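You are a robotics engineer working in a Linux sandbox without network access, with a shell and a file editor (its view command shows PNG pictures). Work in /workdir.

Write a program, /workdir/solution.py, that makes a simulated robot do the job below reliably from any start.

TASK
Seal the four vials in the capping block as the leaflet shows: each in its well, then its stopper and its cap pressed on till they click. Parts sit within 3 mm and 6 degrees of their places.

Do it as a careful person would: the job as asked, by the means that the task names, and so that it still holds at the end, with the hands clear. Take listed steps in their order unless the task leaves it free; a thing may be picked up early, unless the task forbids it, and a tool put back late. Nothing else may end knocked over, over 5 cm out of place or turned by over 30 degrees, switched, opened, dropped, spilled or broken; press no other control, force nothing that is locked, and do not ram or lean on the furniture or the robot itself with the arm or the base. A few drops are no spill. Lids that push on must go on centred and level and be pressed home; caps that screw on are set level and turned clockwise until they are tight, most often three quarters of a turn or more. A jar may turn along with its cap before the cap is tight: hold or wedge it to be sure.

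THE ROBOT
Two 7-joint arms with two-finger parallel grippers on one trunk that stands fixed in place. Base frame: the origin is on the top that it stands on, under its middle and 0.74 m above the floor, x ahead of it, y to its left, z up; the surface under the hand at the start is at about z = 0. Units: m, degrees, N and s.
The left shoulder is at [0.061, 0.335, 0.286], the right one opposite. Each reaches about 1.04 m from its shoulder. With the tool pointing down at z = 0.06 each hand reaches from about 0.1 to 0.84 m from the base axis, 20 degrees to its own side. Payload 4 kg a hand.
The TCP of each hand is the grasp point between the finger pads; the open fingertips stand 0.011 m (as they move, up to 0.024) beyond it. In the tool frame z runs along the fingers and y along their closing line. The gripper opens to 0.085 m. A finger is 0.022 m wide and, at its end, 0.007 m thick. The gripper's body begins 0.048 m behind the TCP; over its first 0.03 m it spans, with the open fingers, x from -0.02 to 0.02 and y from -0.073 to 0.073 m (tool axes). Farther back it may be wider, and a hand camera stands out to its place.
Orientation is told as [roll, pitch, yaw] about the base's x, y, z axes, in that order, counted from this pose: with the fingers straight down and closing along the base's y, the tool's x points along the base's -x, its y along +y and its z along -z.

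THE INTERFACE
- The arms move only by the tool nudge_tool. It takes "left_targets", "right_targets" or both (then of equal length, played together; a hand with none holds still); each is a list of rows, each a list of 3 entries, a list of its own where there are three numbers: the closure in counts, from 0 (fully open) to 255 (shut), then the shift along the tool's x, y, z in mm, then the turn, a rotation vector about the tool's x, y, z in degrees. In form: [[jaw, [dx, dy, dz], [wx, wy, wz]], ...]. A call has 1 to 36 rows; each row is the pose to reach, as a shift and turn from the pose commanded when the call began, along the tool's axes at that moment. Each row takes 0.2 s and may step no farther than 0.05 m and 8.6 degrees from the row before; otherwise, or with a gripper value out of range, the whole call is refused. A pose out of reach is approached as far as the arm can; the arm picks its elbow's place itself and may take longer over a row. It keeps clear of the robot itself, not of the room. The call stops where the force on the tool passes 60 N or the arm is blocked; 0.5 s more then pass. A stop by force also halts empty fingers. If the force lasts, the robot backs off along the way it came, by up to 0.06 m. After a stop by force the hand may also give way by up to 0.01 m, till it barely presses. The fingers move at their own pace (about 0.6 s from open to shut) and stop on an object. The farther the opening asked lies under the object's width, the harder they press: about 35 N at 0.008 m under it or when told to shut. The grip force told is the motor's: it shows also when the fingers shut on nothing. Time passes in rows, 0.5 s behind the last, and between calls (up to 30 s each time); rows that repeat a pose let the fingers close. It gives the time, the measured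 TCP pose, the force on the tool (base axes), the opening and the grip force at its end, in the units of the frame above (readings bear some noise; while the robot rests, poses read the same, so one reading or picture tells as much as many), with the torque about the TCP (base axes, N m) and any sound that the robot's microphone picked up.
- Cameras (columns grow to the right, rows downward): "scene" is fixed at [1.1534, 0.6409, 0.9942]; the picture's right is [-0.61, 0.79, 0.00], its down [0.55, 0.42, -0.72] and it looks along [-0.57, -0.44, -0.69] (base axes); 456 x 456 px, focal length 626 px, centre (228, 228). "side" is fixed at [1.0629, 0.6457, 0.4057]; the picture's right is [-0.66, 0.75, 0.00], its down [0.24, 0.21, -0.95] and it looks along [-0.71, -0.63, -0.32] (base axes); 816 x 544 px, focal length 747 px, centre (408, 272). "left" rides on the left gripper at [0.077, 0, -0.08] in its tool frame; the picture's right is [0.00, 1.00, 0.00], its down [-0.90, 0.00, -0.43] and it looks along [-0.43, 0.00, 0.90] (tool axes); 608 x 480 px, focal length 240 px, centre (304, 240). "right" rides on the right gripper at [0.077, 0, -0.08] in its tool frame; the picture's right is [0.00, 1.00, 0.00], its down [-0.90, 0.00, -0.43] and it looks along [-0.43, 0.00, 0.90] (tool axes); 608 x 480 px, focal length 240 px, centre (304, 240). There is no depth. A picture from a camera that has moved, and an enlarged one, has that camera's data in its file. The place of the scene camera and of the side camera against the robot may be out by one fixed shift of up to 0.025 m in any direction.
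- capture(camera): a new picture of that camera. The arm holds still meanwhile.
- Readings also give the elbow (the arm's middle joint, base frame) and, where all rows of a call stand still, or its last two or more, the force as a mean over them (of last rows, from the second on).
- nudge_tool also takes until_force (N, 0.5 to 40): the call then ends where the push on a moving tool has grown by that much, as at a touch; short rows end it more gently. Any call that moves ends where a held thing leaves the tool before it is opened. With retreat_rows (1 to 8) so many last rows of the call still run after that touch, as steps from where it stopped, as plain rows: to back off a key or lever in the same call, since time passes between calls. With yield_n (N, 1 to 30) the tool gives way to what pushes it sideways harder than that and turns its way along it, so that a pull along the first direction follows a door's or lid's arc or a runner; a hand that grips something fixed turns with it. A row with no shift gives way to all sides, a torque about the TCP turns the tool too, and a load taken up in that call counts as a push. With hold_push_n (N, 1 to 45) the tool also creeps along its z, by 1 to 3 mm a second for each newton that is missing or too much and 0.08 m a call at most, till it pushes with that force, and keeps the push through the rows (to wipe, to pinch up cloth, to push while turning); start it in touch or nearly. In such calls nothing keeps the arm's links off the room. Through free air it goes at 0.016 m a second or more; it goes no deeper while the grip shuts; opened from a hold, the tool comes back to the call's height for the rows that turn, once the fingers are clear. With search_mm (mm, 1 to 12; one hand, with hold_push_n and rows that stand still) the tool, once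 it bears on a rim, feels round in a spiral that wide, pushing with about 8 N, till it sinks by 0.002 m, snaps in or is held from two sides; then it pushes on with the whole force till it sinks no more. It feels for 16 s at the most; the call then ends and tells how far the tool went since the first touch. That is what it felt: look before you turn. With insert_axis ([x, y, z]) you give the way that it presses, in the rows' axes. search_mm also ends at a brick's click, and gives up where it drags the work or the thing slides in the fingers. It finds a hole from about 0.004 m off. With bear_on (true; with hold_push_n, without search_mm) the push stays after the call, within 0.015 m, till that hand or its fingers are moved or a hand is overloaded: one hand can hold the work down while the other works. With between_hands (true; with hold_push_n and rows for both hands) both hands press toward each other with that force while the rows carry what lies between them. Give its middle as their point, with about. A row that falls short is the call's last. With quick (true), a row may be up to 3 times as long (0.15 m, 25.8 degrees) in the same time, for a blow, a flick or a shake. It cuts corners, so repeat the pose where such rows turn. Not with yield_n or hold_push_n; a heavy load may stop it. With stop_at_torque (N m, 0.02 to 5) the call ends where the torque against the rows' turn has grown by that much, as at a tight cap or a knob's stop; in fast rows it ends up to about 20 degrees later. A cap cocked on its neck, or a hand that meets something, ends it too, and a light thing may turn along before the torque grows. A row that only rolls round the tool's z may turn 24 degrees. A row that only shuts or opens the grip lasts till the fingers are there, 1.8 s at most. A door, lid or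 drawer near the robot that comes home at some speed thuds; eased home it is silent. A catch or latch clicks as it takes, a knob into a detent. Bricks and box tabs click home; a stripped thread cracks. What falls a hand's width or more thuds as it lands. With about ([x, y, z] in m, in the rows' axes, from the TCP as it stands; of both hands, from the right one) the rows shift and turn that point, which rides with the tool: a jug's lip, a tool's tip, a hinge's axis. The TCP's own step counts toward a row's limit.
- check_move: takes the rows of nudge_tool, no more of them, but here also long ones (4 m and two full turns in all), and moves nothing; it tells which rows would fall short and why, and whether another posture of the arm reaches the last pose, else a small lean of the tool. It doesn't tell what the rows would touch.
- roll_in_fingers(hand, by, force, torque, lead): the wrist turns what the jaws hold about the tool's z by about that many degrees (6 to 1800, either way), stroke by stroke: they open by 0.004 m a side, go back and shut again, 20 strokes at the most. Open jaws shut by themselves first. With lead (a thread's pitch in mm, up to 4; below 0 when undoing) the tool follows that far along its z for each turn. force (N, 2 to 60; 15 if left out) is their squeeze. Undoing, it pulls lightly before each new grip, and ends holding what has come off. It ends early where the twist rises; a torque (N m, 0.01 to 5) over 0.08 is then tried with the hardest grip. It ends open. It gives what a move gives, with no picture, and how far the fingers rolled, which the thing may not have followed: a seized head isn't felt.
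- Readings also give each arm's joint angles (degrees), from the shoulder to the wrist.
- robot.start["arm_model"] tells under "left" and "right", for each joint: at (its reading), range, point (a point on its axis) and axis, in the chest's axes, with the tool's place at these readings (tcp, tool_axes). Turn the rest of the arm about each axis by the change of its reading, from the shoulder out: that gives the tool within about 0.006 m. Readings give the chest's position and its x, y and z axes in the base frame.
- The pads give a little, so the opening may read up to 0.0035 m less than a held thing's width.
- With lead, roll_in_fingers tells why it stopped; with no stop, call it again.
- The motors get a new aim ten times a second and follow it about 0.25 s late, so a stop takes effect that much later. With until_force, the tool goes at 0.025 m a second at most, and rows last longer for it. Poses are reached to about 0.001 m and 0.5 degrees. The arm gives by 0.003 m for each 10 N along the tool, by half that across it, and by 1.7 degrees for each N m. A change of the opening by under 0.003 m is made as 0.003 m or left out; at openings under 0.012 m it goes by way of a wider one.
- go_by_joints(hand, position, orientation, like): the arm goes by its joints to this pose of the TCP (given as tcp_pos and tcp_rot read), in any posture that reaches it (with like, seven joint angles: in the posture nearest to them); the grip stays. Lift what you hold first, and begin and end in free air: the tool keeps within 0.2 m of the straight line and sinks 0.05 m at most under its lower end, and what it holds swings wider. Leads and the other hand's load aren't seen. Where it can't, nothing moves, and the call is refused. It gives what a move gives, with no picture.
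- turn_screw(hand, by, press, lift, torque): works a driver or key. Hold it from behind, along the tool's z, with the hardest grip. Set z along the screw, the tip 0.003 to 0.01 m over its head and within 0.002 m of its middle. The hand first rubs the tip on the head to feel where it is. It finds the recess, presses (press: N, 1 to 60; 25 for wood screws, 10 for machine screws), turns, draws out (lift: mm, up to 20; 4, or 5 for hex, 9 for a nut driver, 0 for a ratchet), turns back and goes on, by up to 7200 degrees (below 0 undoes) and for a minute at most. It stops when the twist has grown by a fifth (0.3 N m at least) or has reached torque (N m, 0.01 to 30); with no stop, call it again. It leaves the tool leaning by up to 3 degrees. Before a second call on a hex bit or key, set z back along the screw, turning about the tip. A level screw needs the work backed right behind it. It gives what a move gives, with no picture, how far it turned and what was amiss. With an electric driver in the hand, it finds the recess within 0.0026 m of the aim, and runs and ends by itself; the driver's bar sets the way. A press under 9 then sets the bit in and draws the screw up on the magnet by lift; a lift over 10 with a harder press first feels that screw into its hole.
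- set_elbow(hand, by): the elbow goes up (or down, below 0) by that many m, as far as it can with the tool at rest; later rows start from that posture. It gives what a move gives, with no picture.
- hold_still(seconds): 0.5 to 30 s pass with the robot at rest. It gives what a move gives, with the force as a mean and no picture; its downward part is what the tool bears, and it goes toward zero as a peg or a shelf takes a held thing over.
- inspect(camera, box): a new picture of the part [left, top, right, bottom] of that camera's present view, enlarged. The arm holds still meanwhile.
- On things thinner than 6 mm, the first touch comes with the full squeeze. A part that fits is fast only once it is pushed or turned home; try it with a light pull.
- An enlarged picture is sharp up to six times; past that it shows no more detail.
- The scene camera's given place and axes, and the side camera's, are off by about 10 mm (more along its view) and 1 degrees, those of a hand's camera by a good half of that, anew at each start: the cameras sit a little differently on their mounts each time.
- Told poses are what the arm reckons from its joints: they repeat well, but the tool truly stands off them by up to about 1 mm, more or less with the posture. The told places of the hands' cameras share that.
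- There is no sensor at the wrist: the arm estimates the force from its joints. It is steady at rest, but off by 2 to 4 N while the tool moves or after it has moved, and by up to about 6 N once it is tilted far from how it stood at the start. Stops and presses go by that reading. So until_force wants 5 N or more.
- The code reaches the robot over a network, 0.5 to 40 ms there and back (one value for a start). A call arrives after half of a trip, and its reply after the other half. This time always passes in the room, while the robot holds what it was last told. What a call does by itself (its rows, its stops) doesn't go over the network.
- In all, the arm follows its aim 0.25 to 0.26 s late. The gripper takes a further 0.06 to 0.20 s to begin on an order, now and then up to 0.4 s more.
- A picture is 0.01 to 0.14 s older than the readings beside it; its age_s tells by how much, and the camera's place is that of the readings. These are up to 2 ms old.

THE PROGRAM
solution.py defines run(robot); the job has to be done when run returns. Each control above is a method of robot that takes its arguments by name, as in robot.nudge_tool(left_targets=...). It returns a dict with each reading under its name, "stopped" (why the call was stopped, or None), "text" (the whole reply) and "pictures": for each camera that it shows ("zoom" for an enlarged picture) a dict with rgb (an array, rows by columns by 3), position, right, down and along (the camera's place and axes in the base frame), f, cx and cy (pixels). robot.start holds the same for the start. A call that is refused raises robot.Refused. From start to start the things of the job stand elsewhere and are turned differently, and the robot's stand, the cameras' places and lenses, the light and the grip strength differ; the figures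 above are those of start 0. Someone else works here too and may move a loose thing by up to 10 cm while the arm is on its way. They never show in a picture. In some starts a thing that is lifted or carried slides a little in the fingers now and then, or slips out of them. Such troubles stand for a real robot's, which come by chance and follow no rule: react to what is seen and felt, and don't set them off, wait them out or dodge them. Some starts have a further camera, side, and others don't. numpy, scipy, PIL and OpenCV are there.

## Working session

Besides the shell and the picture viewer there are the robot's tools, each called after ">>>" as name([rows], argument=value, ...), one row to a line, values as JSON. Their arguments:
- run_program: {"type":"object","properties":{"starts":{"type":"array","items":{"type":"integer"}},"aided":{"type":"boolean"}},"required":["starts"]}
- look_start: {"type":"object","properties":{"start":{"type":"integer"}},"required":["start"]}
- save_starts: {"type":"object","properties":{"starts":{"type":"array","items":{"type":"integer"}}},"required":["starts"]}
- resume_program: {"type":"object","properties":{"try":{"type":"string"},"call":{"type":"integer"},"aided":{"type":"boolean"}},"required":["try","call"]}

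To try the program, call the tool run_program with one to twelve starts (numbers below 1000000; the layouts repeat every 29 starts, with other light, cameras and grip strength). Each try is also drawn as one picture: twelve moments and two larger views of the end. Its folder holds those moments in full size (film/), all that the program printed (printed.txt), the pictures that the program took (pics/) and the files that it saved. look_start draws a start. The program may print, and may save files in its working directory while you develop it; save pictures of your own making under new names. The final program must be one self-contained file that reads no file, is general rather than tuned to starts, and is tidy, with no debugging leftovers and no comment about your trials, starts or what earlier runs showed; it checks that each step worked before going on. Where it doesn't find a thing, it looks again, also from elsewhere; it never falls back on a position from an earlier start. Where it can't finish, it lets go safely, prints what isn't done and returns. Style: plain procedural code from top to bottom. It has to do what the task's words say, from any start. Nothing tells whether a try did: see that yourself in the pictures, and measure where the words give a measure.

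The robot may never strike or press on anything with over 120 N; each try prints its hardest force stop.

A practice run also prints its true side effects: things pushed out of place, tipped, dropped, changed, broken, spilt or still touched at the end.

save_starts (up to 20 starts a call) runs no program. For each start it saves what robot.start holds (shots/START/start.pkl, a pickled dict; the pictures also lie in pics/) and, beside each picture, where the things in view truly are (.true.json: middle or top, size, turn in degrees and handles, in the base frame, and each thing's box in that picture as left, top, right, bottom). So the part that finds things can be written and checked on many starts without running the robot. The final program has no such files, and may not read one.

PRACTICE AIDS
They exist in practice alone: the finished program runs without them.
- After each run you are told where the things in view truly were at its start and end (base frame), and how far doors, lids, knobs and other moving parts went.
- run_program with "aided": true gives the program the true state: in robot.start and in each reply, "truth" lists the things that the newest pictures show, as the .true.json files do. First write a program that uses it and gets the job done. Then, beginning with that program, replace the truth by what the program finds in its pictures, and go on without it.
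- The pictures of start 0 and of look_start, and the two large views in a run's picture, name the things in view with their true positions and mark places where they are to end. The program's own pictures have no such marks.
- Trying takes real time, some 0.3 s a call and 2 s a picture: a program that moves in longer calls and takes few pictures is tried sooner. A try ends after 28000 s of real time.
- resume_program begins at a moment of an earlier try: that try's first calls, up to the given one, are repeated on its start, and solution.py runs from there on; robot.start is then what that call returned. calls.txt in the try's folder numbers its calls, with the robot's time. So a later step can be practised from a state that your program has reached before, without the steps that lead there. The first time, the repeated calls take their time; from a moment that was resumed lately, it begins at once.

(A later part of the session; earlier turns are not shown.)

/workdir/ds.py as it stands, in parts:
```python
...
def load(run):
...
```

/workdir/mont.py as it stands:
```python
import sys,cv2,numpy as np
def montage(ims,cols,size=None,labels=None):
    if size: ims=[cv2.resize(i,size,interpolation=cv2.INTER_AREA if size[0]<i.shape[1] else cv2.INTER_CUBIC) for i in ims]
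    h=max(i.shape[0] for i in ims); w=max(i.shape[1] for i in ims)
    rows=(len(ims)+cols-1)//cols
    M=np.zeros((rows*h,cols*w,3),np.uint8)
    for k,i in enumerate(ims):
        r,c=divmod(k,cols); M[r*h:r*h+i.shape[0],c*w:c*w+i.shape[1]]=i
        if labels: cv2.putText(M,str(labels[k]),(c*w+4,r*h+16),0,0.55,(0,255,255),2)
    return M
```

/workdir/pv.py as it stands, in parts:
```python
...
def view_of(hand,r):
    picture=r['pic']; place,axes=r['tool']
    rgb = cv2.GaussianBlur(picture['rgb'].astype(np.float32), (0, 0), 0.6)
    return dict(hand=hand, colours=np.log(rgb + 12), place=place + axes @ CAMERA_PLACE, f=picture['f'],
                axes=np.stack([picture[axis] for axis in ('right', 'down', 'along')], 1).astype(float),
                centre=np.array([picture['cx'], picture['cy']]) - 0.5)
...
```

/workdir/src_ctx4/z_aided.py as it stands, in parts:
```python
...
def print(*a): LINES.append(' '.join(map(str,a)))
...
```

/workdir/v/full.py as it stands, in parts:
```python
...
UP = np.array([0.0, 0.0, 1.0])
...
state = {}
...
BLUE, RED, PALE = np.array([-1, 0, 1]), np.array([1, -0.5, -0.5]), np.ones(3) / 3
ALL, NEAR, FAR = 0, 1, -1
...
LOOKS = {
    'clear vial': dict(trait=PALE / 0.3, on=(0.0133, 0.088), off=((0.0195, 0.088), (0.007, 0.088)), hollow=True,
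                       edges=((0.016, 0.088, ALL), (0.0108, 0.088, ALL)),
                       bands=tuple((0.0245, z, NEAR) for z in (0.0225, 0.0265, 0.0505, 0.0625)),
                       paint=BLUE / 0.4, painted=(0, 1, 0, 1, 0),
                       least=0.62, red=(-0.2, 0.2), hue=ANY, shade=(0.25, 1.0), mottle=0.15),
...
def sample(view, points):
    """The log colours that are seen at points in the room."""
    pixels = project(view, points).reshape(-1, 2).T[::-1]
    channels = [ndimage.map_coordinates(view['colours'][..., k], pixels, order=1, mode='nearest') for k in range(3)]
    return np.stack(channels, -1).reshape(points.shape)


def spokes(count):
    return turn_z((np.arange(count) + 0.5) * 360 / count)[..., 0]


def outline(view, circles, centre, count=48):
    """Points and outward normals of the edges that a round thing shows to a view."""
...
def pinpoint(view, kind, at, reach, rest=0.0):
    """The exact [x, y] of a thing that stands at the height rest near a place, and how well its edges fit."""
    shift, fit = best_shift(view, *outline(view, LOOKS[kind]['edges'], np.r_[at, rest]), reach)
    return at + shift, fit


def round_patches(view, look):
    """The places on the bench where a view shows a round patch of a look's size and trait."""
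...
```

```bash
cd /workdir && cat src/d2.py src/y_log.py src/z_drill.py; cat an.py sh.sh pm.py; ls runs | tail -20
```

```text
# ---------------------------------------------------------------- seeing what has fallen

def paint_of(view, kind):
    """Where a view stands out from the ground in the colour of a kind of part, from 0 to 1."""
    look = LOOKS[kind]
    trait = view['colours'] @ look.get('paint', look['trait'])
    ground = cv2.resize(ndimage.median_filter(trait[::12, ::12], 15), trait.shape[::-1])
    r, g, b = np.moveaxis(np.exp(view['colours']), -1, 0)
    hue, (low, high) = (g - b) / np.maximum(r - b, 1), look['hue'] if stage_of(kind) else ANY
    return np.clip(2 * (trait - ground) - 1.2, 0, 1) * (hue > low - 0.05) * (hue < high + 0.05)


def blotches(view, kind):
    """Sightings of patches in a part's colour and about its size that no known thing accounts for."""
    radius, sightings = PARTS[kind]['radius'], []
    patches = cv2.morphologyEx(np.uint8(paint_of(view, kind) > 0.5), cv2.MORPH_CLOSE, np.ones((9, 9)))
    _, _, stats, middles = cv2.connectedComponentsWithStats(patches)
    for area, pixel in zip(stats[1:, cv2.CC_STAT_AREA], middles[1:]):
        point = np.r_[on_level(view, pixel, 0.7 * radius), 0.7 * radius]
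        size = area * (np.linalg.norm(point - view['place']) / view['f']) ** 2 / radius ** 2
        if 0.7 < size < 14 and in_sight(view, point) and not hidden(view['place'], point):
            sightings.append(dict(view=view, kind=kind, z=point[2], pixel=pixel, blur=0.005))
    return sightings


def frame_about(up):
    across = np.cross(up, [0.3, 0.5, 0.1])
    across /= np.linalg.norm(across)
    return np.array([across, np.cross(up, across), up])


def likeness(view, paint, kind, middle, up):
    """How well the paint in a view matches a part with its middle at a point and its axis along up, from 0 to 1."""
    part, look = PARTS[kind], LOOKS[kind]
    bands = [z for _, z, _ in look.get('bands', ())]
    radii, heights = np.array(part['profile']).T
    cuts = np.unique([*heights, *bands])
    circles = np.interp(cuts, heights, radii)[:, None, None] * spokes(16) + (cuts[:, None, None] - part['height'] / 2) * UP
    pixels = project(view, middle + circles @ frame_about(up))
    left, top = np.maximum(pixels.min((0, 1)).astype(int) - 8, 0)
    right, bottom = np.maximum(pixels.max((0, 1)).astype(int) + 9, 0)
    seen = paint[top:bottom, left:right]
    if not seen.size:
        return 0
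    drawn, centres = np.zeros(seen.shape, np.uint8), (cuts[1:] + cuts[:-1]) / 2
    for k in np.argsort(-np.abs((view['place'] - middle) @ up + part['height'] / 2 - centres)):
        corners = cv2.convexHull(np.int32(16 * (pixels[k:k + 2].reshape(-1, 2) - [left, top])))
        cv2.fillConvexPoly(drawn, corners, 255 * look.get('painted', (1,))[np.searchsorted(bands, centres[k])], cv2.LINE_AA, 4)
    shared = np.minimum(drawn / 255, seen).sum()
    return shared / max(drawn.sum() / 255 + seen.sum() - shared, 1)


def fit_pose(views, kind, near):
    """The place and axis with which a part, standing or lying, fits some views best, and how well it fits."""
    paints = [paint_of(view, kind) for view in views]

    def axis(lean, heading):
        return turn_z(heading) @ turn_y(lean) @ UP

    def misfit(x, lean):
        middle = np.r_[near + x[:2] / 1000, middle_height(kind, lean)]
        return -np.mean([likeness(*pair, kind, middle, axis(lean, 3 * x[2])) for pair in zip(views, paints)])

    fits = []
    for lean, heading in [(0, 0), *((90, heading) for heading in range(0, 120, 10))]:
        start = min((np.array([x, y, heading]) for x in range(-24, 25, 8) for y in range(-24, 25, 8)),
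                    key=lambda x: misfit(x, lean))
        best = minimize(misfit, start, (lean,), 'Nelder-Mead',
                        options=dict(initial_simplex=start + 4 * np.eye(4, 3), xatol=0.3, fatol=0.003))
        fits.append((near + best.x[:2] / 1000, axis(lean, 3 * best.x[2]), -best.fun))
    log('fits', [round(f[2], 2) for f in fits])
    return max(fits, key=lambda fit: fit[2])


def hollowness(view, kind, at):
    """By how much the top of a stopper or cap is darker toward its rim, as it is when the part lies upside down."""
    top, radius = np.r_[at, PARTS[kind]['height'] - 0.004], PARTS[kind]['radius']
    middle, rim = (sample(view, top + share * radius * spokes(24)) @ PALE for share in (0.3, 0.75))
    return np.median(middle) - np.median(rim)


import pickle,traceback,time
NAME={'large clear vial':'clear vial','small amber vial':'amber vial','orange vial stopper':'orange stopper','black vial stopper':'black stopper','blue vial cap':'blue cap','red vial cap':'red cap'}
REC=[]; LINES=[]; TRUTH=[None]
np.set_printoptions(precision=3,suppress=True,linewidth=250)
def fmt(x):
    if isinstance(x,(float,np.floating)): return '%.2f'%x
    if isinstance(x,(list,tuple)): return '['+' '.join(fmt(y) for y in x)+']'
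    if isinstance(x,np.ndarray): return np.array2string(x,precision=3 if x.size and np.abs(x).max()<1 else 2).replace('\n','')
    return str(x)
def log(kind,*a):
    if kind=='send':
        hand,pose,n,opt,r=a; p,ax=tool(hand); q=posture(hand,pose)
        LINES.append('%6.1f %s n%d %s -> %s err %s F%s w%.4f g%.0f elb%.3f %s %s'%(r['time_s'],hand[0],n,opt or '',pose.round(3),((p-pose[:3])*1000).round(1),r[hand+'_contact_force'],r[hand+'_grip_width'],r[hand+'_gripper_force'],np.linalg.norm(q[1]-r[hand+'_elbow']),r['stopped'] or '',r.get('heard') or ''))
    elif kind=='check':
        if 'fall short' in a[1]: LINES.append('   check '+a[1][a[1].find('('):][:120])
    elif kind=='elbow': LINES.append('   elbow '+fmt([a[1],a[2][a[0]+'_elbow']]))
    elif kind=='shot':
        h=a[0]; LINES.append('   shot %d'%len(REC))
        REC.append(dict(hand=h,tool=tool(h),width=width(h),truth=TRUTH[0],pos=a[1]['position'],poses=dict(state['pose']),done=list(state['done']),mount=dict(state['mount']),load=state['load'][h] and dict(state['load'][h]),block=None if state['block'] is None else state['block'].copy(),parts=[(p.get('kind'),p['at']) for p in state['parts']]))
    else:
        s=''
        if kind=='inhand' and TRUTH[0]:
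            L=state['load'][a[0]]; pl,ax=tool(a[0]); c=[t for t in TRUTH[0] if NAME.get(t['name'])==L['kind']]
            if c:
                t=min(c,key=lambda t:np.linalg.norm(t['centre']-pl)); s=' TRUE %s tilt %s'%((((t['centre']-PARTS[L['kind']]['height']/2*UP-pl)@ax-L['foot'])*1000).round(1),t['tilt'])
        if kind=='stock': a=(a[0],len(a[1]),a[2])+((a[1],) if len(a[1])==12 else ())
        LINES.append('  %s %s%s'%(kind.upper(),' '.join(fmt(x) for x in a),s))
_run=run
class Spy:
    def __init__(s,r): s.r=r
    def __getattr__(s,n): return getattr(s.r,n)
    def capture(s,**k):
        x=s.r.capture(**k); TRUTH[0]=x.get('truth'); return x
def run(robot):
    t0=time.process_time()
    try: _run(Spy(robot))
    except Exception:
        LINES.append(traceback.format_exc()); print('CRASH',traceback.format_exc()[-100:])
    finally:
        LINES.append('cpu %.0f'%(time.process_time()-t0))
        pickle.dump(REC,open('rec.pkl','wb')); open('log.txt','w').write('\n'.join(LINES))


# practice drill: lay parts over on purpose before their turn, then let the program cope
MOST=[90]; FAKE=[False]; _mh=middle_height; _tum=tumbles; _plans=plans; DRILL={}
def tumbles(fallen,target):
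    global middle_height
    if FAKE[0]: middle_height=lambda k,l: _mh(k,l)+(0.012 if l>170 else 0)
    try: return _tum(fallen,target)
    finally: middle_height=_mh
def seal_vials(robot):
    survey(robot)
    todo=[['amber vial','clear vial'],['orange stopper','black stopper'],['blue cap','red cap']]
    k=int(state['block'][1]*1000)%2; todo=[t[(k+i)%2] for i,t in enumerate(todo)]
    for _ in range(40):
        if min(state['done']) == len(ROLES):
            return
        fallen = [part for part in state['parts'] if lean_of(part) > 10]
        kind=todo[min(state['done'])]
        if kind and not fallen:
            todo[min(state['done'])]=None
            part=max((p for p in state['parts'] if p['kind']==kind),key=lambda p:gap_to_block(np.r_[p['at'],0])-0.02*cost_in_its_turn(p,p['at']))
            try:
                part['up']=-UP; FAKE[0]='vial' in kind; MOST[0]=112 if 'stopper' in kind else 90
                stand_up(robot,part); FAKE[0]=False; MOST[0]=90
                part=state['parts'][-1]
                for _ in range(2):
                    if 'cap' in kind and abs(part['up'][2])<0.5: stand_up(robot,part); part=state['parts'][-1]
                print('drill',kind,part['up'].round(1))
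            except Stuck as e: print('drill',e); part['up']=UP
            FAKE[0]=False; MOST[0]=90
        elif fallen:
            stand_up(robot, fallen[0])
        elif not any(perform(robot, plan) for plan in plans()):
            raise Stuck('no way to bring a %s to its well' % ROLES[min(state['done'])])
import sys,re,glob,numpy as np
from collections import Counter
for run in sorted(r for a in sys.argv[1:] for r in glob.glob('runs/'+a+'*')):
    L=open(run+'/log.txt').read().split('\n'); t=0; plan=''; out=[]; n=0; C=Counter(); shot=''
    for i,l in enumerate(L):
        m=re.match(r'\s*(\d+\.\d) [lr] ',l)
        if m: t=float(m[1])
        s=l.strip(); w=s.split()
        if not w: continue
        f=lambda x:[float(a) for a in re.findall(r'-?\d+\.?\d*(?:e-?\d+)?',x)]
        bad=None; C[w[0]]+=1
        if w[0]=='shot': shot=w[1]
        if w[0]=='PLAN': n+=1; plan='#%d '%n+re.sub(r'\s+',' ',s[5:])[:62]
        elif w[0]=='PICK' and (s.endswith('None') or np.hypot(*(np.array(f(s)[:2])-f(s)[2:4]))>0.003): bad=s
        elif w[0]=='AGAIN' and (f(s)[2]<0.36 or np.hypot(*f(s)[:2])>1.5): bad=s
        elif w[0]=='INHAND' and 'TRUE' in s and (np.abs(f(s)[3:6]).max()>2 or f(s)[6]>3): bad=s
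        elif w[0]=='LOWER' and abs(f(s)[0])>1.6: bad=s
        elif w[0]=='PRESSED' and (f(s)[1]<1 or not -2.2<f(s)[0]<0.8): bad=s
        elif w[0]=='TOP' and (f(s)[2]<0.42 or np.hypot(*f(s)[:2])>1.6): bad=s
        elif w[0] in('UNTWISTED','SLID','Traceback','NOTE'): bad=s[:150]
        elif 'stopped' in l and 'until_force' not in l: bad=re.sub(r'err.*stopped','',s)[:130]
        elif 'stopped' in l and "'until_force': 12" in l: bad='PICK TOUCH '+s[:100]
        elif 'left the tool' in l or 'thud' in l: bad=s[:40]+s[-90:]
        if bad: out.append('  %d s%s L%d %s | %s'%(t,shot,i+1,plan,bad))
    print(run,'plans',n,'checks',C['check'],'stock',C['STOCK'],L[-1]); 
    for o in out[:12]: print(o)
    if len(out)>12: print('  ... %d more'%(len(out)-12))
#!/bin/bash
sed -n "$2,$3p" runs/$1/log.txt | grep -v -E "^   (shot|elbow)" | sed -E "s/stopped in row [0-9]+ \((left|right) hand\): the force[^.]*/STOP/; s/ +/ /g; s/elb[0-9.]+//; s/\{'until_force': ([0-9]+)\}/u\1/" | cut -c1-${4:-150}
import cv2,glob,sys
from mont import *
# pm.py cols run:shot ...
cols=int(sys.argv[1]); ims=[]
for a in sys.argv[2:]:
    run,k=a.split(':'); run=glob.glob('runs/'+run+'*')[0]
    fs=sorted([f for f in glob.glob(run+'/pics/*.png') if not f.split('/')[-1].startswith('000')],key=lambda f:int(f.split('/')[-1].split('_')[0]))
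    ims.append(cv2.imread(fs[int(k)]))
w=min(1600//cols,608)
cv2.imwrite('v/c.png',montage(ims,cols,size=(w,w*480//608),labels=[a[9:] for a in sys.argv[2:]]))
020_start57
021_start29
021_start33
022_start36
022_start38
022_start44
022_start48
022_start49
022_start52
022_start54
022_start57
023_start0
024_start0
025_start1
025_start21
025_start26
026_start46
026_start58
027_start46
027_start58
```

```bash
cd /workdir && ./sh.sh 027_start46 225 275 220; grep -n "shot" runs/027_start46/log.txt | awk -F: '$1>225 && $1<275' | tr '\n' ' '
```

```text
 315.4 r n8 u7 -> [ 0.43 0.086 0.056 225. 0. ] err [-0.2 0.1 1.6] F[-0.6, -0.9, 2.6] w0.0417 g28  
 INHAND right -0.25 0.57 0.55 TRUE [0.6 0.2 0.1] tilt 0
 LOWER right 0.10
 316.4 r n1 -> [ 0.43 0.086 0.056 225. 0. ] err [ 0.1 -0.2 0.2] F[0.6, 1.3, 0.2] w0.0524 g0  
 318.2 r n3 -> [ 0.43 0.086 0.106 225. 0. ] err [ 0.7 -0.8 -0.7] F[-1.2, -0.3, 1.6] w0.0524 g0  
 PLAN clear vial [0.774 0.019] 3 right 24 -150.00 7.50 2.60 [0.295 0.073]
 323.3 r n10 -> [ 0.738 -0.002 0.157 210. 24. ] err [-0.7 -0.3 -0.5] F[-1.8, 0.9, 0.4] w0.0656 g0  
 PICK clear vial [0.774 0.019] [0.773 0.018]
 325.1 r n2 -> [ 0.773 0.018 0.122 -150. 24. ] err [ 0.4 -0.6 0.8] F[-1.3, 1.3, -0.2] w0.0656 g0  
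 AGAIN [0.784 0.196] 0.68
 328.1 r n11 u12 -> [ 0.773 0.018 0.06 -150. 24. ] err [ 0.1 -0.7 -0.4] F[-1.4, 0.6, 0.8] w0.0656 g0  
 329.8 r n1 -> [ 0.773 0.018 0.06 -150. 24. ] err [ 0.1 -0.6 0.1] F[-1.7, 0.6, 0.9] w0.0485 g27  
 INHAND right 0.00 0.62 0.55 TRUE [-0.2 -0.3 -0.1] tilt 0
 331.7 r n6 -> [ 0.773 0.018 0.122 -150. 24. ] err [-0.3 -0.5 0.4] F[-1.2, 0.4, -2.6] w0.0485 g27  
 335.2 r n11 -> [ 0.509 0.149 0.15 290.65 24. ] err [-0.7 -0.7 -0.5] F[0.2, 1.2, 0.2] w0.0485 g27  
 337.9 r n11 -> [ 0.336 0.079 0.103 367.5 24. ] err [-9.5 2. 4.3] F[-14.3, 0.2, 11.1] w0.0485 g27  
 341.5 r n3 -> [ 0.336 0.079 0.103 367.5 24. ] err [ 6.8 -0.7 1.5] F[-5.5, 0.2, 15.2] w0.0485 g28  
 RINGS [-1.07 -0.31] 0.42 87 0.69
 INHAND right -8.50 0.26 0.11 TRUE [15.6 -0.5 6.9] tilt 103
 342.5 r n2 -> [ 0.291 0.073 0.086 367.5 24. ] err [ 6.9 -2.1 -6.1] F[0.2, 1.1, 0.0] w0.0485 g27  
 344.6 r n7 u7 -> [ 0.291 0.073 0.057 367.5 24. ] err [2.3 1.1 6.4] F[-0.1, 0.6, 2.4] w0.0485 g27  STOP
 INHAND right -5.00 0.31 0.27 TRUE [15. -0.2 6.5] tilt 112
 LOWER right 4.87
 345.7 r n1 -> [ 0.293 0.074 0.063 367.5 24. ] err [-0.3 -0.9 0.2] F[0.9, -0.1, 1.0] w0.0597 g0  
 346.8 r n2 -> [ 0.293 0.074 0.103 367.5 24. ] err [ 0.1 -0.3 -0.3] F[0.7, -0.3, 1.3] w0.0597 g0  
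 TUMBLES black stopper [0.648 0.099] [-0. -0. -1.] 9 [1.64 1.68 1.82]
 356.0 r n19 -> [ 0.562 0.088 0.15 240.902 0. ] err [-0.4 0.2 0.2] F[-2.1, -0.1, 1.5] w0.0476 g0  
 360.9 r n18 -> [ 0.64 0.092 0.095 217.5 65. ] err [ 0.1 0. -1.5] F[1.0, 2.4, -0.5] w0.0476 g0  
 TUMBLE right [ 0.64 0.09 0.03 -142.5 65. ] [ 0.66 0.08 0.02 112.5 -47. ]
 366.8 r n9 u12 -> [ 0.64 0.092 0.025 -142.5 65. ] err [ 0.2 -0.2 -0. ] F[0.2, 1.5, -0.5] w0.0476 g0  
 368.0 r n1 -> [ 0.64 0.092 0.025 -142.5 65. ] err [ 0.3 -0.3 -0.1] F[-0.2, 1.9, -0.3] w0.0252 g28  
 369.7 r n6 -> [ 0.64 0.092 0.095 -142.5 65. ] err [-0.4 -0.4 -0.4] F[-2.0, -0.5, -0.1] w0.0252 g28  
 373.6 r n16 -> [ 0.757 -0.116 0.25 176.848 29.155] err [0.2 0.9 1.4] F[-1.6, 1.6, -0.7] w0.0252 g28  
 377.4 r n16 -> [ 0.657 0.079 0.094 112.5 -47. ] err [-0.1 -0.6 -0.2] F[-0.6, 0.4, 0.0] w0.0252 g28  
 378.7 r n3 -> [ 0.657 0.079 0.044 112.5 -47. ] err [ 0.4 -0.6 0.8] F[-1.4, 0.6, 0.3] w0.0252 g27  
 381.0 r n7 u7 -> [ 0.657 0.079 0.02 112.5 -47. ] err [-0.2 0. 4.1] F[-0.7, 1.4, 2.5] w0.0252 g27  STOP
 381.9 r n1 -> [ 0.657 0.079 0.024 112.5 -47. ] err [ 0. 0. -0.2] F[-0.5, 1.7, 1.7] w0.0372 g0  
 383.3 r n4 -> [ 0.657 0.079 0.094 112.5 -47. ] err [-0.4 -0.3 -0.4] F[-0.8, -0.1, 0.2] w0.0372 g0  
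 386.8 r n11 -> [ 0.514 -0.019 0.35 64.42 0. ] err [ 0.1 0. -0.8] F[-0.9, 1.3, 0.5] w0.0000 g22  
 389.0 r n8 -> [ 0.514 -0.019 0.35 124.42 0. ] err [ 0.4 0.3 -0.7] F[-1.5, -0.9, 0.4] w0.0000 g22  
 391.9 r n8 -> [ 0.514 -0.019 0.35 184.42 0. ] err [-0.2 0.4 -0.4] F[-0.5, 1.3, 1.6] w0.0000 g22  
226:   shot 62 233:   shot 63 236:   shot 64 240:   shot 65 247:   shot 66 252:   shot 67 272:   shot 68 274:   shot 69 
```

```bash
cd /workdir && sed -i 's/out\[:12\]/out[:N]/; s/len(out)>12/len(out)>N/; s/len(out)-12/len(out)-N/; 2a import os; N=int(os.environ.get("N",12))' an.py && N=40 python3 an.py 027_start58 | cut -c1-200
```

```text
runs/027_start58 plans 19 checks 0 stock 11 cpu 119
  4 s L7  | UNTWISTED left 9.30 [ -4.8   2.2  -4.6  89.1   0.   88.7 120.3]
  161 s25 L94  | NOTE examined amber vial [0.714 0.25 ] [0.704 0.244] [-0.706 -0.708  0.   ] 0.79 False 3
  235 s34 L131  | NOTE examined amber vial [0.706 0.245] [0.702 0.246] [0. 0. 1.] 0.66 True 3
  254 s38 L147 #1 clear vial [ 0.501 -0.036] 3 left 0 165.00 172.50 0.31 [0.477  | INHAND left -2.00 0.31 0.22 TRUE [-0.4  0.7 23.2] tilt 1
  256 s39 L151 #1 clear vial [ 0.501 -0.036] 3 left 0 165.00 172.50 0.31 [0.477  | INHAND left -1.75 0.29 0.23 TRUE [-0.4  1.5 23.8] tilt 0
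  256 s39 L152 #1 clear vial [ 0.501 -0.036] 3 left 0 165.00 172.50 0.31 [0.477  | LOWER left 23.85
  258 s40 L157 #1 clear vial [ 0.501 -0.036] 3 left 0 165.00 172.50 0.31 [0.477  | INHAND left 2.25 0.31 0.29 TRUE [ 0.9  0.6 24.2] tilt 4
  260 s41 L161 #1 clear vial [ 0.501 -0.036] 3 left 0 165.00 172.50 0.31 [0.477  | INHAND left 0.25 0.29 0.29 TRUE [-0.1  1.3 23.1] tilt 0
  260 s41 L162 #1 clear vial [ 0.501 -0.036] 3 left 0 165.00 172.50 0.31 [0.477  | LOWER left 23.05
  265 s42 L168 #1 clear vial [ 0.501 -0.036] 3 left 0 165.00 172.50 0.31 [0.477  | INHAND left -0.75 0.22 0.21 TRUE [ 0.6  1.1 22.8] tilt 0
  265 s42 L169 #1 clear vial [ 0.501 -0.036] 3 left 0 165.00 172.50 0.31 [0.477  | LOWER left 22.85
  272 s43 L175 #2 amber vial [0.706 0.245] 2 left 0 -165.00 172.50 0.73 [0.409 0 | PICK amber vial [0.706 0.245] None
  284 s46 L186 #3 amber vial [0.575 0.262] 2 left 0 -97.50 -127.50 0.79 [0.409 0 | PICK amber vial [0.575 0.262] None
  299 s49 L197 #4 clear vial [ 0.501 -0.036] 3 right 0 -150.00 -135.00 0.82 [0.4 | PICK clear vial [ 0.501 -0.036] [ 0.505 -0.038]
  317 s54 L220 #5 clear vial [ 0.715 -0.034] 0 right 12 -157.50 -120.00 0.95 [0. | PICK clear vial [ 0.715 -0.034] [ 0.714 -0.037]
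  329 s57 L232 #5 clear vial [ 0.715 -0.034] 0 right 12 -157.50 -120.00 0.95 [0. | INHAND right 0.75 0.41 0.35 TRUE [-2.1 -0.7  3.1] tilt 2
  332 s58 L236 #5 clear vial [ 0.715 -0.034] 0 right 12 -157.50 -120.00 0.95 [0. | INHAND right 1.50 0.44 0.32 TRUE [-1.5 -1.   3.4] tilt 1
  332 s58 L237 #5 clear vial [ 0.715 -0.034] 0 right 12 -157.50 -120.00 0.95 [0. | LOWER right 3.60
  364 s64 L268 #7 amber vial [0.575 0.262] 1 left 12 172.50 22.50 2.02 [0.341 0. | PICK amber vial [0.575 0.262] None
  459 s79 L331 #8 amber vial [0.575 0.262] 1 left 0 -105.00 -142.50 2.32 [0.341  | NOTE examined black stopper [ 0.496 -0.034] [ 0.497 -0.034] [0. 0. 1.] 0.85 False 3
  522 s88 L367 #8 amber vial [0.575 0.262] 1 left 0 -105.00 -142.50 2.32 [0.341  | NOTE examined black stopper [ 0.511 -0.024] [ 0.511 -0.025] [0. 0. 1.] 0.73 True 3
  690 s116 L520 #12 black stopper [0.072 0.066] 1 right -12 -135.00 -157.50 2.83 [ | NOTE examined blue cap [ 0.269 -0.05 ] [ 0.27  -0.051] [ 0.961 -0.277  0.   ] 0.78 False 3
  754 s122 L551 #12 black stopper [0.072 0.066] 1 right -12 -135.00 -157.50 2.83 [ | NOTE examined blue cap [ 0.618 -0.022] [ 0.618 -0.023] [0. 0. 1.] 0.95 False 3
  816 s131 L584 #12 black stopper [0.072 0.066] 1 right -12 -135.00 -157.50 2.83 [ | NOTE examined blue cap [ 0.62  -0.021] [ 0.618 -0.022] [-0.869 -0.494  0.   ] 0.85 False 3
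  883 s140 L620 #12 black stopper [0.072 0.066] 1 right -12 -135.00 -157.50 2.83 [ | NOTE examined blue cap [ 0.619 -0.023] [ 0.618 -0.023] [-0.879  0.476  0.   ] 0.83 False 3
  952 s149 L657 #12 black stopper [0.072 0.066] 1 right -12 -135.00 -157.50 2.83 [ | NOTE examined blue cap [0.574 0.243] [0.574 0.242] [0. 0. 1.] 0.96 True 3
  956 s150 L661 #13 blue cap [0.574 0.242] 3 left 0 82.50 67.50 0.32 [0.479 0.102] | PICK blue cap [0.574 0.242] None
  966 s153 L671 #14 blue cap [0.404 0.197] 3 left 0 67.50 60.00 0.37 [0.479 0.102] | PICK blue cap [0.404 0.197] None
  1017 s165 L730 #16 red cap [0.269 0.204] 2 right 0 -105.00 -127.50 0.25 [0.41 0.1 | LOWER right 4.90
```

```bash
cd /workdir && ./sh.sh 027_start58 132 196 200; ./sh.sh 027_start58 718 740 200
```

```text
 PLAN clear vial [ 0.501 -0.036] 3 left 0 165.00 172.50 0.31 [0.477 0.101]
 244.4 l n8 -> [ 0.492 -0.033 0.168 165. 0. ] err [-0.5 -0.1 -0.6] F[0.4, 0.7, -0.4] w0.0653 g0  
 PICK clear vial [ 0.501 -0.036] [ 0.501 -0.036]
 245.5 l n2 -> [ 0.501 -0.036 0.122 165. 0. ] err [-0.2 0.9 -0.2] F[1.0, 0.2, 1.0] w0.0653 g0  
 AGAIN [0.287 0.143] 0.54
 248.5 l n11 u12 -> [ 0.501 -0.036 0.06 165. 0. ] err [-0.7 -0.3 -0.3] F[1.0, -0.4, 0.7] w0.0653 g0  
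 250.1 l n1 -> [ 0.501 -0.036 0.06 165. 0. ] err [ 0. -0.4 -0.1] F[0.5, -0.4, 0.4] w0.0484 g39  
 INHAND left 0.00 0.43 0.42 TRUE [-0.8 0.5 -0. ] tilt 0
 251.9 l n6 -> [ 0.501 -0.036 0.122 165. 0. ] err [-0.1 0.2 0.1] F[1.1, 0.8, -1.1] w0.0484 g40  
 254.0 l n6 -> [ 0.467 0.103 0.106 172.5 0. ] err [ 0.2 -0. 1.1] F[1.2, -0.5, 3.3] w0.0484 g39  
 RINGS [ 0.415 -0.046] 0.62 62 0.97
 INHAND left -2.00 0.31 0.22 TRUE [-0.4 0.7 23.2] tilt 1
 254.8 l n1 -> [ 0.477 0.101 0.092 172.5 0. ] err [ 5.6 -0.9 10.1] F[4.4, 0.0, 17.4] w0.0484 g40  
 256.2 l n11 u7 -> [ 0.477 0.101 0.062 172.5 0. ] err [-0.7 -0. 23.6] F[1.4, 0.0, 1.1] w0.0484 g39  STOP
 INHAND left -1.75 0.29 0.23 TRUE [-0.4 1.5 23.8] tilt 0
 LOWER left 23.85
 257.1 l n2 -> [ 0.467 0.103 0.106 172.5 0. ] err [ 0.6 -0.2 1.2] F[3.8, 0.3, 0.2] w0.0484 g39  
 258.6 l n3 -> [ 0.467 0.103 0.106 172.5 0. ] err [-0.4 -0.2 1.4] F[1.6, 0.2, 3.8] w0.0484 g39  
 RINGS [0.046 0.323] 0.62 62 0.97
 INHAND left 2.25 0.31 0.29 TRUE [ 0.9 0.6 24.2] tilt 4
 259.5 l n1 -> [ 0.477 0.102 0.09 172.5 0. ] err [ 5.6 -1.4 10.8] F[5.0, 0.1, 19.1] w0.0484 g40  
 260.7 l n11 u7 -> [ 0.477 0.102 0.061 172.5 0. ] err [-0.7 -0.4 24.6] F[1.5, 0.3, 0.9] w0.0484 g39  STOP
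 INHAND left 0.25 0.29 0.29 TRUE [-0.1 1.3 23.1] tilt 0
 LOWER left 23.05
 261.7 l n2 -> [ 0.467 0.103 0.106 172.5 0. ] err [-1.8 0.7 0.4] F[2.2, 0.2, 1.1] w0.0484 g40  
 263.5 l n5 -> [ 0.491 -0.034 0.168 165. 0. ] err [-0.5 -0.3 -0.5] F[0.2, 1.1, -0.6] w0.0484 g39  
 264.6 l n3 -> [ 0.501 -0.036 0.074 165. 0. ] err [ 1.7 -0.3 5.2] F[-0.1, 0.9, 8.9] w0.0484 g40  
 265.8 l n5 u7 -> [ 0.501 -0.036 0.055 165. 0. ] err [ 2.7 -0.6 24.4] F[-0.9, 0.8, 1.8] w0.0484 g40  STOP
 INHAND left -0.75 0.22 0.21 TRUE [ 0.6 1.1 22.8] tilt 0
 LOWER left 22.85
 266.7 l n1 -> [ 0.504 -0.037 0.079 165. 0. ] err [ 0. 0. -0.3] F[-0.2, 0.3, 0.3] w0.0597 g0  
 268.2 l n5 -> [ 0.504 -0.037 0.168 165. 0. ] err [-0.3 0.2 -0.1] F[1.3, 0.0, -1.0] w0.0597 g0  
 PLAN amber vial [0.706 0.245] 2 left 0 -165.00 172.50 0.73 [0.409 0.101]
 272.3 l n9 -> [ 0.697 0.242 0.15 195. 0. ] err [ 0.7 -0. -0.9] F[0.7, -0.2, 0.5] w0.0597 g0  
 PICK amber vial [0.706 0.245] None
 276.3 l n16 -> [ 0.605 0.258 0.35 322.484 0. ] err [-0.9 -0.4 -0.1] F[1.3, -0.3, -0.8] w0.0000 g32  
 STOCK [0.375 0.101 0.307] 11 [amber vial]
 280.1 l n8 -> [ 0.605 0.258 0.35 262.484 0. ] err [-0.5 0.4 -0.3] F[0.3, -0.4, 0.8] w0.0000 g32  
 STOCK [0.375 0.101 0.307] 12 [] [[blue cap [ 0.27 -0.052]] [red cap [0.183 0.105]] [orange stopper [0.517 0.182]] [red cap [0.269 0.204]] [blue cap [0.404 0.197]] [black stopper [ 0.134 -0.036]] [amb
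 PLAN amber vial [0.575 0.262] 2 left 0 -97.50 -127.50 0.79 [0.409 0.101]
 284.0 l n6 -> [ 0.574 0.252 0.15 262.5 0. ] err [-0.1 -0.5 -0.6] F[1.8, -0.3, -0.1] w0.0577 g0  
 PICK amber vial [0.575 0.262] None
 286.5 l n8 -> [ 0.575 0.262 0.35 322.492 0. ] err [-0.5 -0.9 0.4] F[0.3, 0.1, 0.3] w0.0000 g28  
 STOCK [0.375 0.101 0.307] 11 [amber vial]
 288.8 l n8 -> [ 0.575 0.262 0.35 262.492 0. ] err [-0.2 0. -0.2] F[-0.1, 0.1, -0.1] w0.0000 g28  
 STOCK [0.375 0.101 0.307] 12 [] [[blue cap [ 0.27 -0.052]] [red cap [0.183 0.105]] [orange stopper [0.517 0.182]] [red cap [0.269 0.204]] [blue cap [0.404 0.197]] [black stopper [ 0.134 -0.036]] [bla
 PLAN clear vial [ 0.501 -0.036] 3 right 0 -150.00 -135.00 0.82 [0.477 0.102]
 294.3 l n12 -> [ 0.317 0.636 0.44 230. 0. ] err [-1.7 -0.7 -0.1] F[1.8, -0.3, -0.2] w0.0000 g28  
 299.3 r n21 -> [ 0.492 -0.041 0.168 210. 0. ] err [-1.3 1.1 0.3] F[0.3, 0.5, 0.0] w0.0653 g0  
 INHAND right 0.00 0.50 0.49 TRUE [-1.1 -0.8 -0. ] tilt 0
1013.1 r n2 -> [ 0.271 0.204 0.048 -105. 0. ] err [-0.1 -0.6 -0.4] F[-1.0, -1.0, -1.4] w0.0319 g40  
1015.1 r n7 -> [ 0.404 0.092 0.16 232.5 0. ] err [ 0.4 -0.7 0.4] F[0.0, -0.4, -1.4] w0.0319 g40  
 RINGS [0.665 0. ] 0.52 210 0.94
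 TOP black stopper [0.432 0.432] 0.52
 INHAND right 0.50 0.55 0.52 TRUE [-0.7 -1.1 -0.2] tilt 0
1016.1 r n2 -> [ 0.411 0.101 0.115 232.5 0. ] err [-0.6 0.4 0.1] F[-0.6, -0.4, 0.2] w0.0319 g39  
1017.7 r n5 u7 -> [ 0.411 0.101 0.095 232.5 0. ] err [ 0.5 -0.2 6.4] F[-1.0, -0.5, 0.5] w0.0319 g40  STOP
 INHAND right 0.50 0.51 0.48 TRUE [-0.5 -1.6 -0.1] tilt 0
 LOWER right 4.90
1018.8 r n3 -> [ 0.404 0.092 0.16 232.5 0. ] err [-0.5 -0.2 -0.2] F[-0.2, 0.0, -1.3] w0.0319 g39  
1020.6 r n6 -> [ 0.268 0.194 0.094 255. 0. ] err [-1.4 0.3 0. ] F[-1.1, -0.2, 0.1] w0.0319 g40  
1021.5 r n2 -> [ 0.271 0.204 0.045 255. 0. ] err [-0.3 -0. -1. ] F[0.1, 0.2, 0.0] w0.0319 g39  
1023.0 r n5 u7 -> [ 0.271 0.204 0.025 255. 0. ] err [0.2 0.4 1.4] F[-0.6, 0.7, 3.5] w0.0319 g39  
 INHAND right 0.00 0.50 0.50 TRUE [-0.6 -1.1 -0.1] tilt 0
 LOWER right -0.10
1024.0 r n1 -> [ 0.271 0.204 0.025 255. 0. ] err [ 0.1 -0. 0.1] F[-1.1, 0.2, 0.6] w0.0420 g0  
1025.3 r n4 -> [ 0.271 0.204 0.094 255. 0. ] err [ 0.5 -0.7 0.1] F[-1.0, -0.8, -1.1] w0.0420 g0  
 PLAN red cap [0.183 0.105] 2 right 0 -127.50 -150.00 0.35 [0.411 0.1 ]
```

```bash
cd /workdir && python3 pm.py 3 027_start58:37 027_start58:38 027_start58:39 027_start58:43 027_start46:64 027_start46:66
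```

```text
(no output)
```

View /workdir/v/c.png

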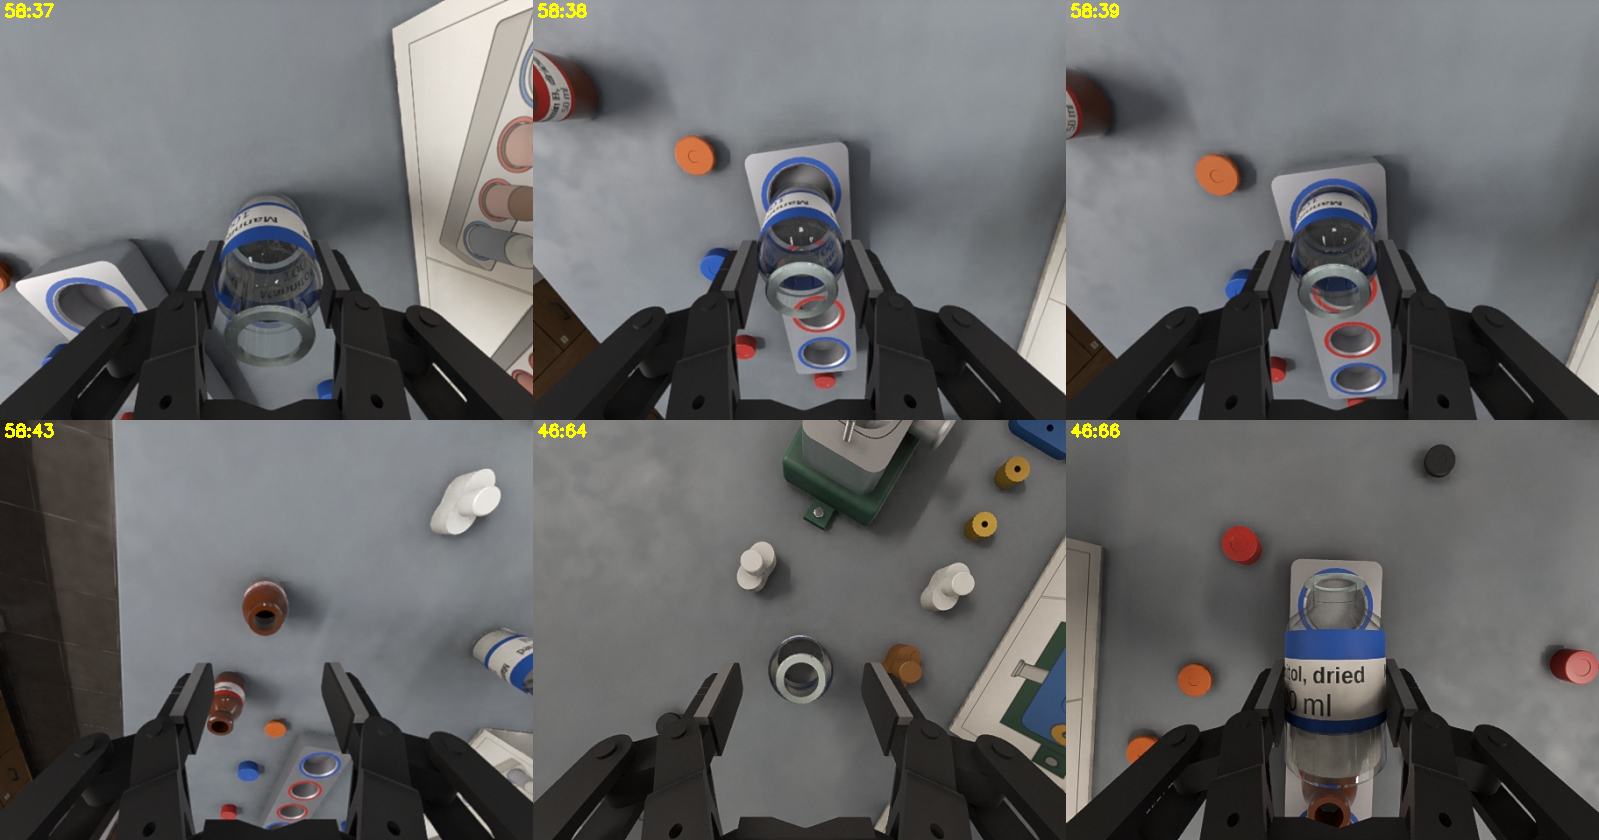

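```bash
cd /workdir && cat pv.py ds.py | head -70; python3 - <<'E'
import pickle,numpy as np
R=pickle.load(open('runs/027_start58/rec.pkl','rb'))
for k,kind in ((34,'amber'),(43,'amber'),(46,'amber'),(64,'amber'),(149,'blue vial cap'),(150,'blue vial cap'),(153,'blue vial cap')):
    print(k,[(np.round(t['centre'],3).tolist(),t['tilt']) for t in R[k]['truth'] if kind in t['name']],R[k]['tool'][0])
E
python3 pm.py 4 027_start58:46 027_start58:64 027_start58:150 027_start58:153
```

```text
from ds import *
import time,sys
exec(open('src/a_head.py').read()+open('src/a2.py').read()+open('src/b_plan.py').read()+open('src/d_see.py').read()+open('src/d2.py').read())
def view_of(hand,r):
    picture=r['pic']; place,axes=r['tool']
    rgb = cv2.GaussianBlur(picture['rgb'].astype(np.float32), (0, 0), 0.6)
    return dict(hand=hand, colours=np.log(rgb + 12), place=place + axes @ CAMERA_PLACE, f=picture['f'],
                axes=np.stack([picture[axis] for axis in ('right', 'down', 'along')], 1).astype(float),
                centre=np.array([picture['cx'], picture['cy']]) - 0.5)
log=lambda *a:None
state['mount']={h:np.zeros(7) for h in HANDS}
np.set_printoptions(precision=3,suppress=True,linewidth=170)
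def truths(T):
    out=[]
    for t in T or []:
        if t['name'] in NAME and t['foot_top_z'][0]<0.002: out.append((NAME[t['name']],np.array(t['centre'][:2])))
        if 'block' in t['name']:
            for o,c in WELLS: out.append((c+' ring',np.array(t['centre'][:2])+o*turn_z(t['yaw'])[:2,0]))
    return out
def truemount(R,h):
    obs=[]
    for r in R:
        if r['hand']==h and r['tag'] in('survey','calib','pick'):
            v=view_of(h,r['pic']); T=truths(r['truth'])
            for k in ('blue cap','red cap','orange stopper','blue ring','red ring'):
                if 'ring' in k and sum(r['done']): continue
                for s,xy in spot(v,k):
                    c=[p for kk,p in T if kk==k and np.hypot(*(p-xy))<0.03]
                    if s>(0.9 if 'ring' not in k else 0.6) and c:
                        z=LOOKS[k]['on'][1]; p,fit=pinpoint(v,k,xy,0.004)
                        obs.append((v,project(v,np.r_[p,z]),np.r_[c[0],z],k))
    def res(m):
        state['mount'][h]=m
        return np.concatenate([project(v,P)-u for v,u,P,k in obs])
    s=least_squares(res,np.zeros(6),loss='soft_l1',f_scale=0.5); e=res(s.x)
    return s.x,np.median(np.abs(e)),len(obs)
import pickle,glob,json,numpy as np,cv2
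from dev import loadpic,proj
from mont import montage
from lay import NAME
RUNS=['015_start26','016_start1','016_start2','016_start20','016_start28']
def load(run):
    R=pickle.load(open('runs/%s/rec.pkl'%run,'rb'))
    fs=[f[:-4] for f in sorted(glob.glob('runs/%s/pics/*.png'%run),key=lambda f:int(f.split('/')[-1].split('_')[0])) if not f.split('/')[-1].startswith('000') and 'scene' not in f]
    assert len(fs)==len(R),(len(fs),len(R))
    for r,f in zip(R,fs):
        r['pic']=loadpic(f); r['file']=f
        assert np.abs(r['pic']['position']-r['pos']).max()<1e-3
    return R
34 [([0.576, 0.26, 0.035], 0), ([0.704, 0.245, 0.035], 0)] [0.6491 0.2285 0.2102]
43 [([0.576, 0.26, 0.035], 0), ([0.704, 0.245, 0.035], 0)] [0.6973 0.2421 0.1491]
46 [([0.576, 0.26, 0.035], 0), ([0.704, 0.245, 0.035], 0)] [0.574  0.2517 0.1494]
64 [([0.576, 0.26, 0.035], 0), ([0.41, 0.1, 0.041], 0)] [0.5491 0.2654 0.1461]
149 [([0.575, 0.241, 0.007], 0), ([0.405, 0.196, 0.007], 0)] [0.5734 0.3029 0.2098]
150 [([0.575, 0.241, 0.007], 0), ([0.405, 0.196, 0.007], 0)] [0.5747 0.2522 0.0946]
153 [([0.575, 0.241, 0.007], 0), ([0.405, 0.196, 0.007], 0)] [0.4078 0.2067 0.094 ]
```

View /workdir/v/c.png

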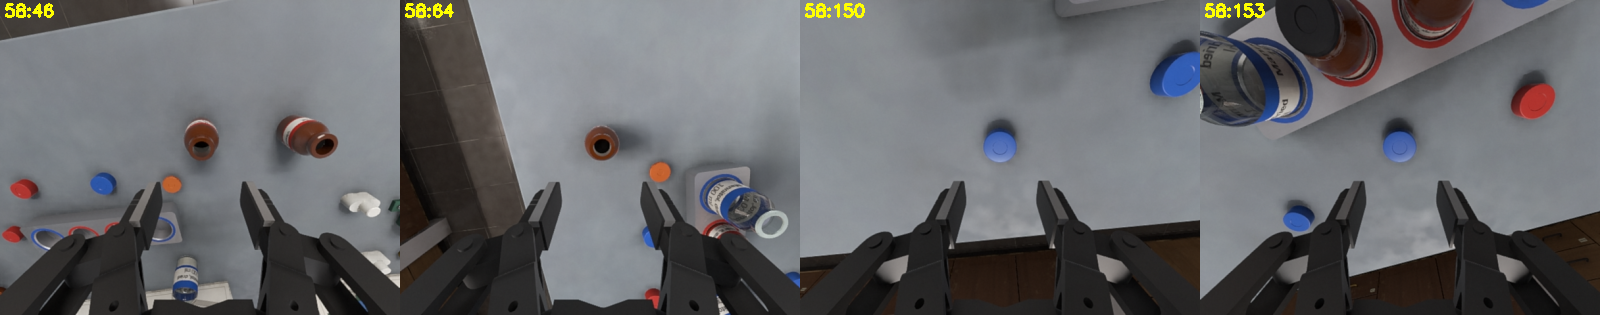

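```bash
cd /workdir && cat > p13.py <<'E'
from pv import *
def why(view,kind,at,rest=0):
    look, centre = LOOKS[kind], np.r_[at, rest]
    radius, z = look['on']
    on = sample(view, centre + z * UP + (radius if look.get('hollow') else radius - 0.002) * spokes(16))
    wide = max(circle[0] for circle in look['edges']) + 0.012
    around = np.median(sample(view, outline(view, ((wide, 0, NEAR), (wide, z, FAR)), centre, 24)[0]), 0)
    colour = np.median(on[np.argsort(on @ look['trait'])[5:]], 0)
    r, g, b = np.exp(colour)
    return dict(red=colour @ RED, hue=(g - b) / max(r - b, 1), shade=(colour - around) @ PALE,mottle=np.std(on@PALE),gblue=around@BLUE,gpale=around@PALE)
if __name__=='__main__':
  R=load('027_start58')
  for k,kind,at in ((43,'amber vial',(.704,.245)),(46,'amber vial',(.576,.26)),(64,'amber vial',(.576,.26)),(150,'blue cap',(.575,.241)),(153,'blue cap',(.405,.196))):
    r=R[k]; state['mount']=r['mount']; v=view_of(r['hand'],r); at=np.array(at)
    print(k,[p for p in round_patches(v,LOOKS[kind]) if np.hypot(*(p-at))<0.02],{a:round(float(b),2) for a,b in why(v,kind,at).items()},pinpoint(v,kind,at,0.005))
E
python3 p13.py
```

```text
43 [array([0.7  , 0.246])] {'red': 0.72, 'hue': 0.29, 'shade': -0.81, 'mottle': 0.13, 'gblue': 0.05, 'gpale': 4.95} (array([0.704, 0.247]), np.float32(0.5194459))
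46 [array([0.575, 0.257])] {'red': 0.67, 'hue': 0.21, 'shade': -0.66, 'mottle': 0.13, 'gblue': 0.05, 'gpale': 4.86} (array([0.576, 0.261]), np.float32(0.48567864))
64 [array([0.575, 0.261])] {'red': 0.59, 'hue': 0.33, 'shade': -0.71, 'mottle': 0.21, 'gblue': 0.05, 'gpale': 5.01} (array([0.576, 0.26 ]), np.float32(0.6038356))
150 [array([0.574, 0.24 ])] {'red': -0.57, 'hue': -75.42, 'shade': -0.17, 'mottle': 0.11, 'gblue': 0.06, 'gpale': 4.97} (array([0.574, 0.242]), np.float32(0.41416988))
153 [array([0.405, 0.195])] {'red': -0.59, 'hue': -71.9, 'shade': -0.18, 'mottle': 0.1, 'gblue': 0.07, 'gpale': 4.91} (array([0.405, 0.197]), np.float32(0.39889288))
```

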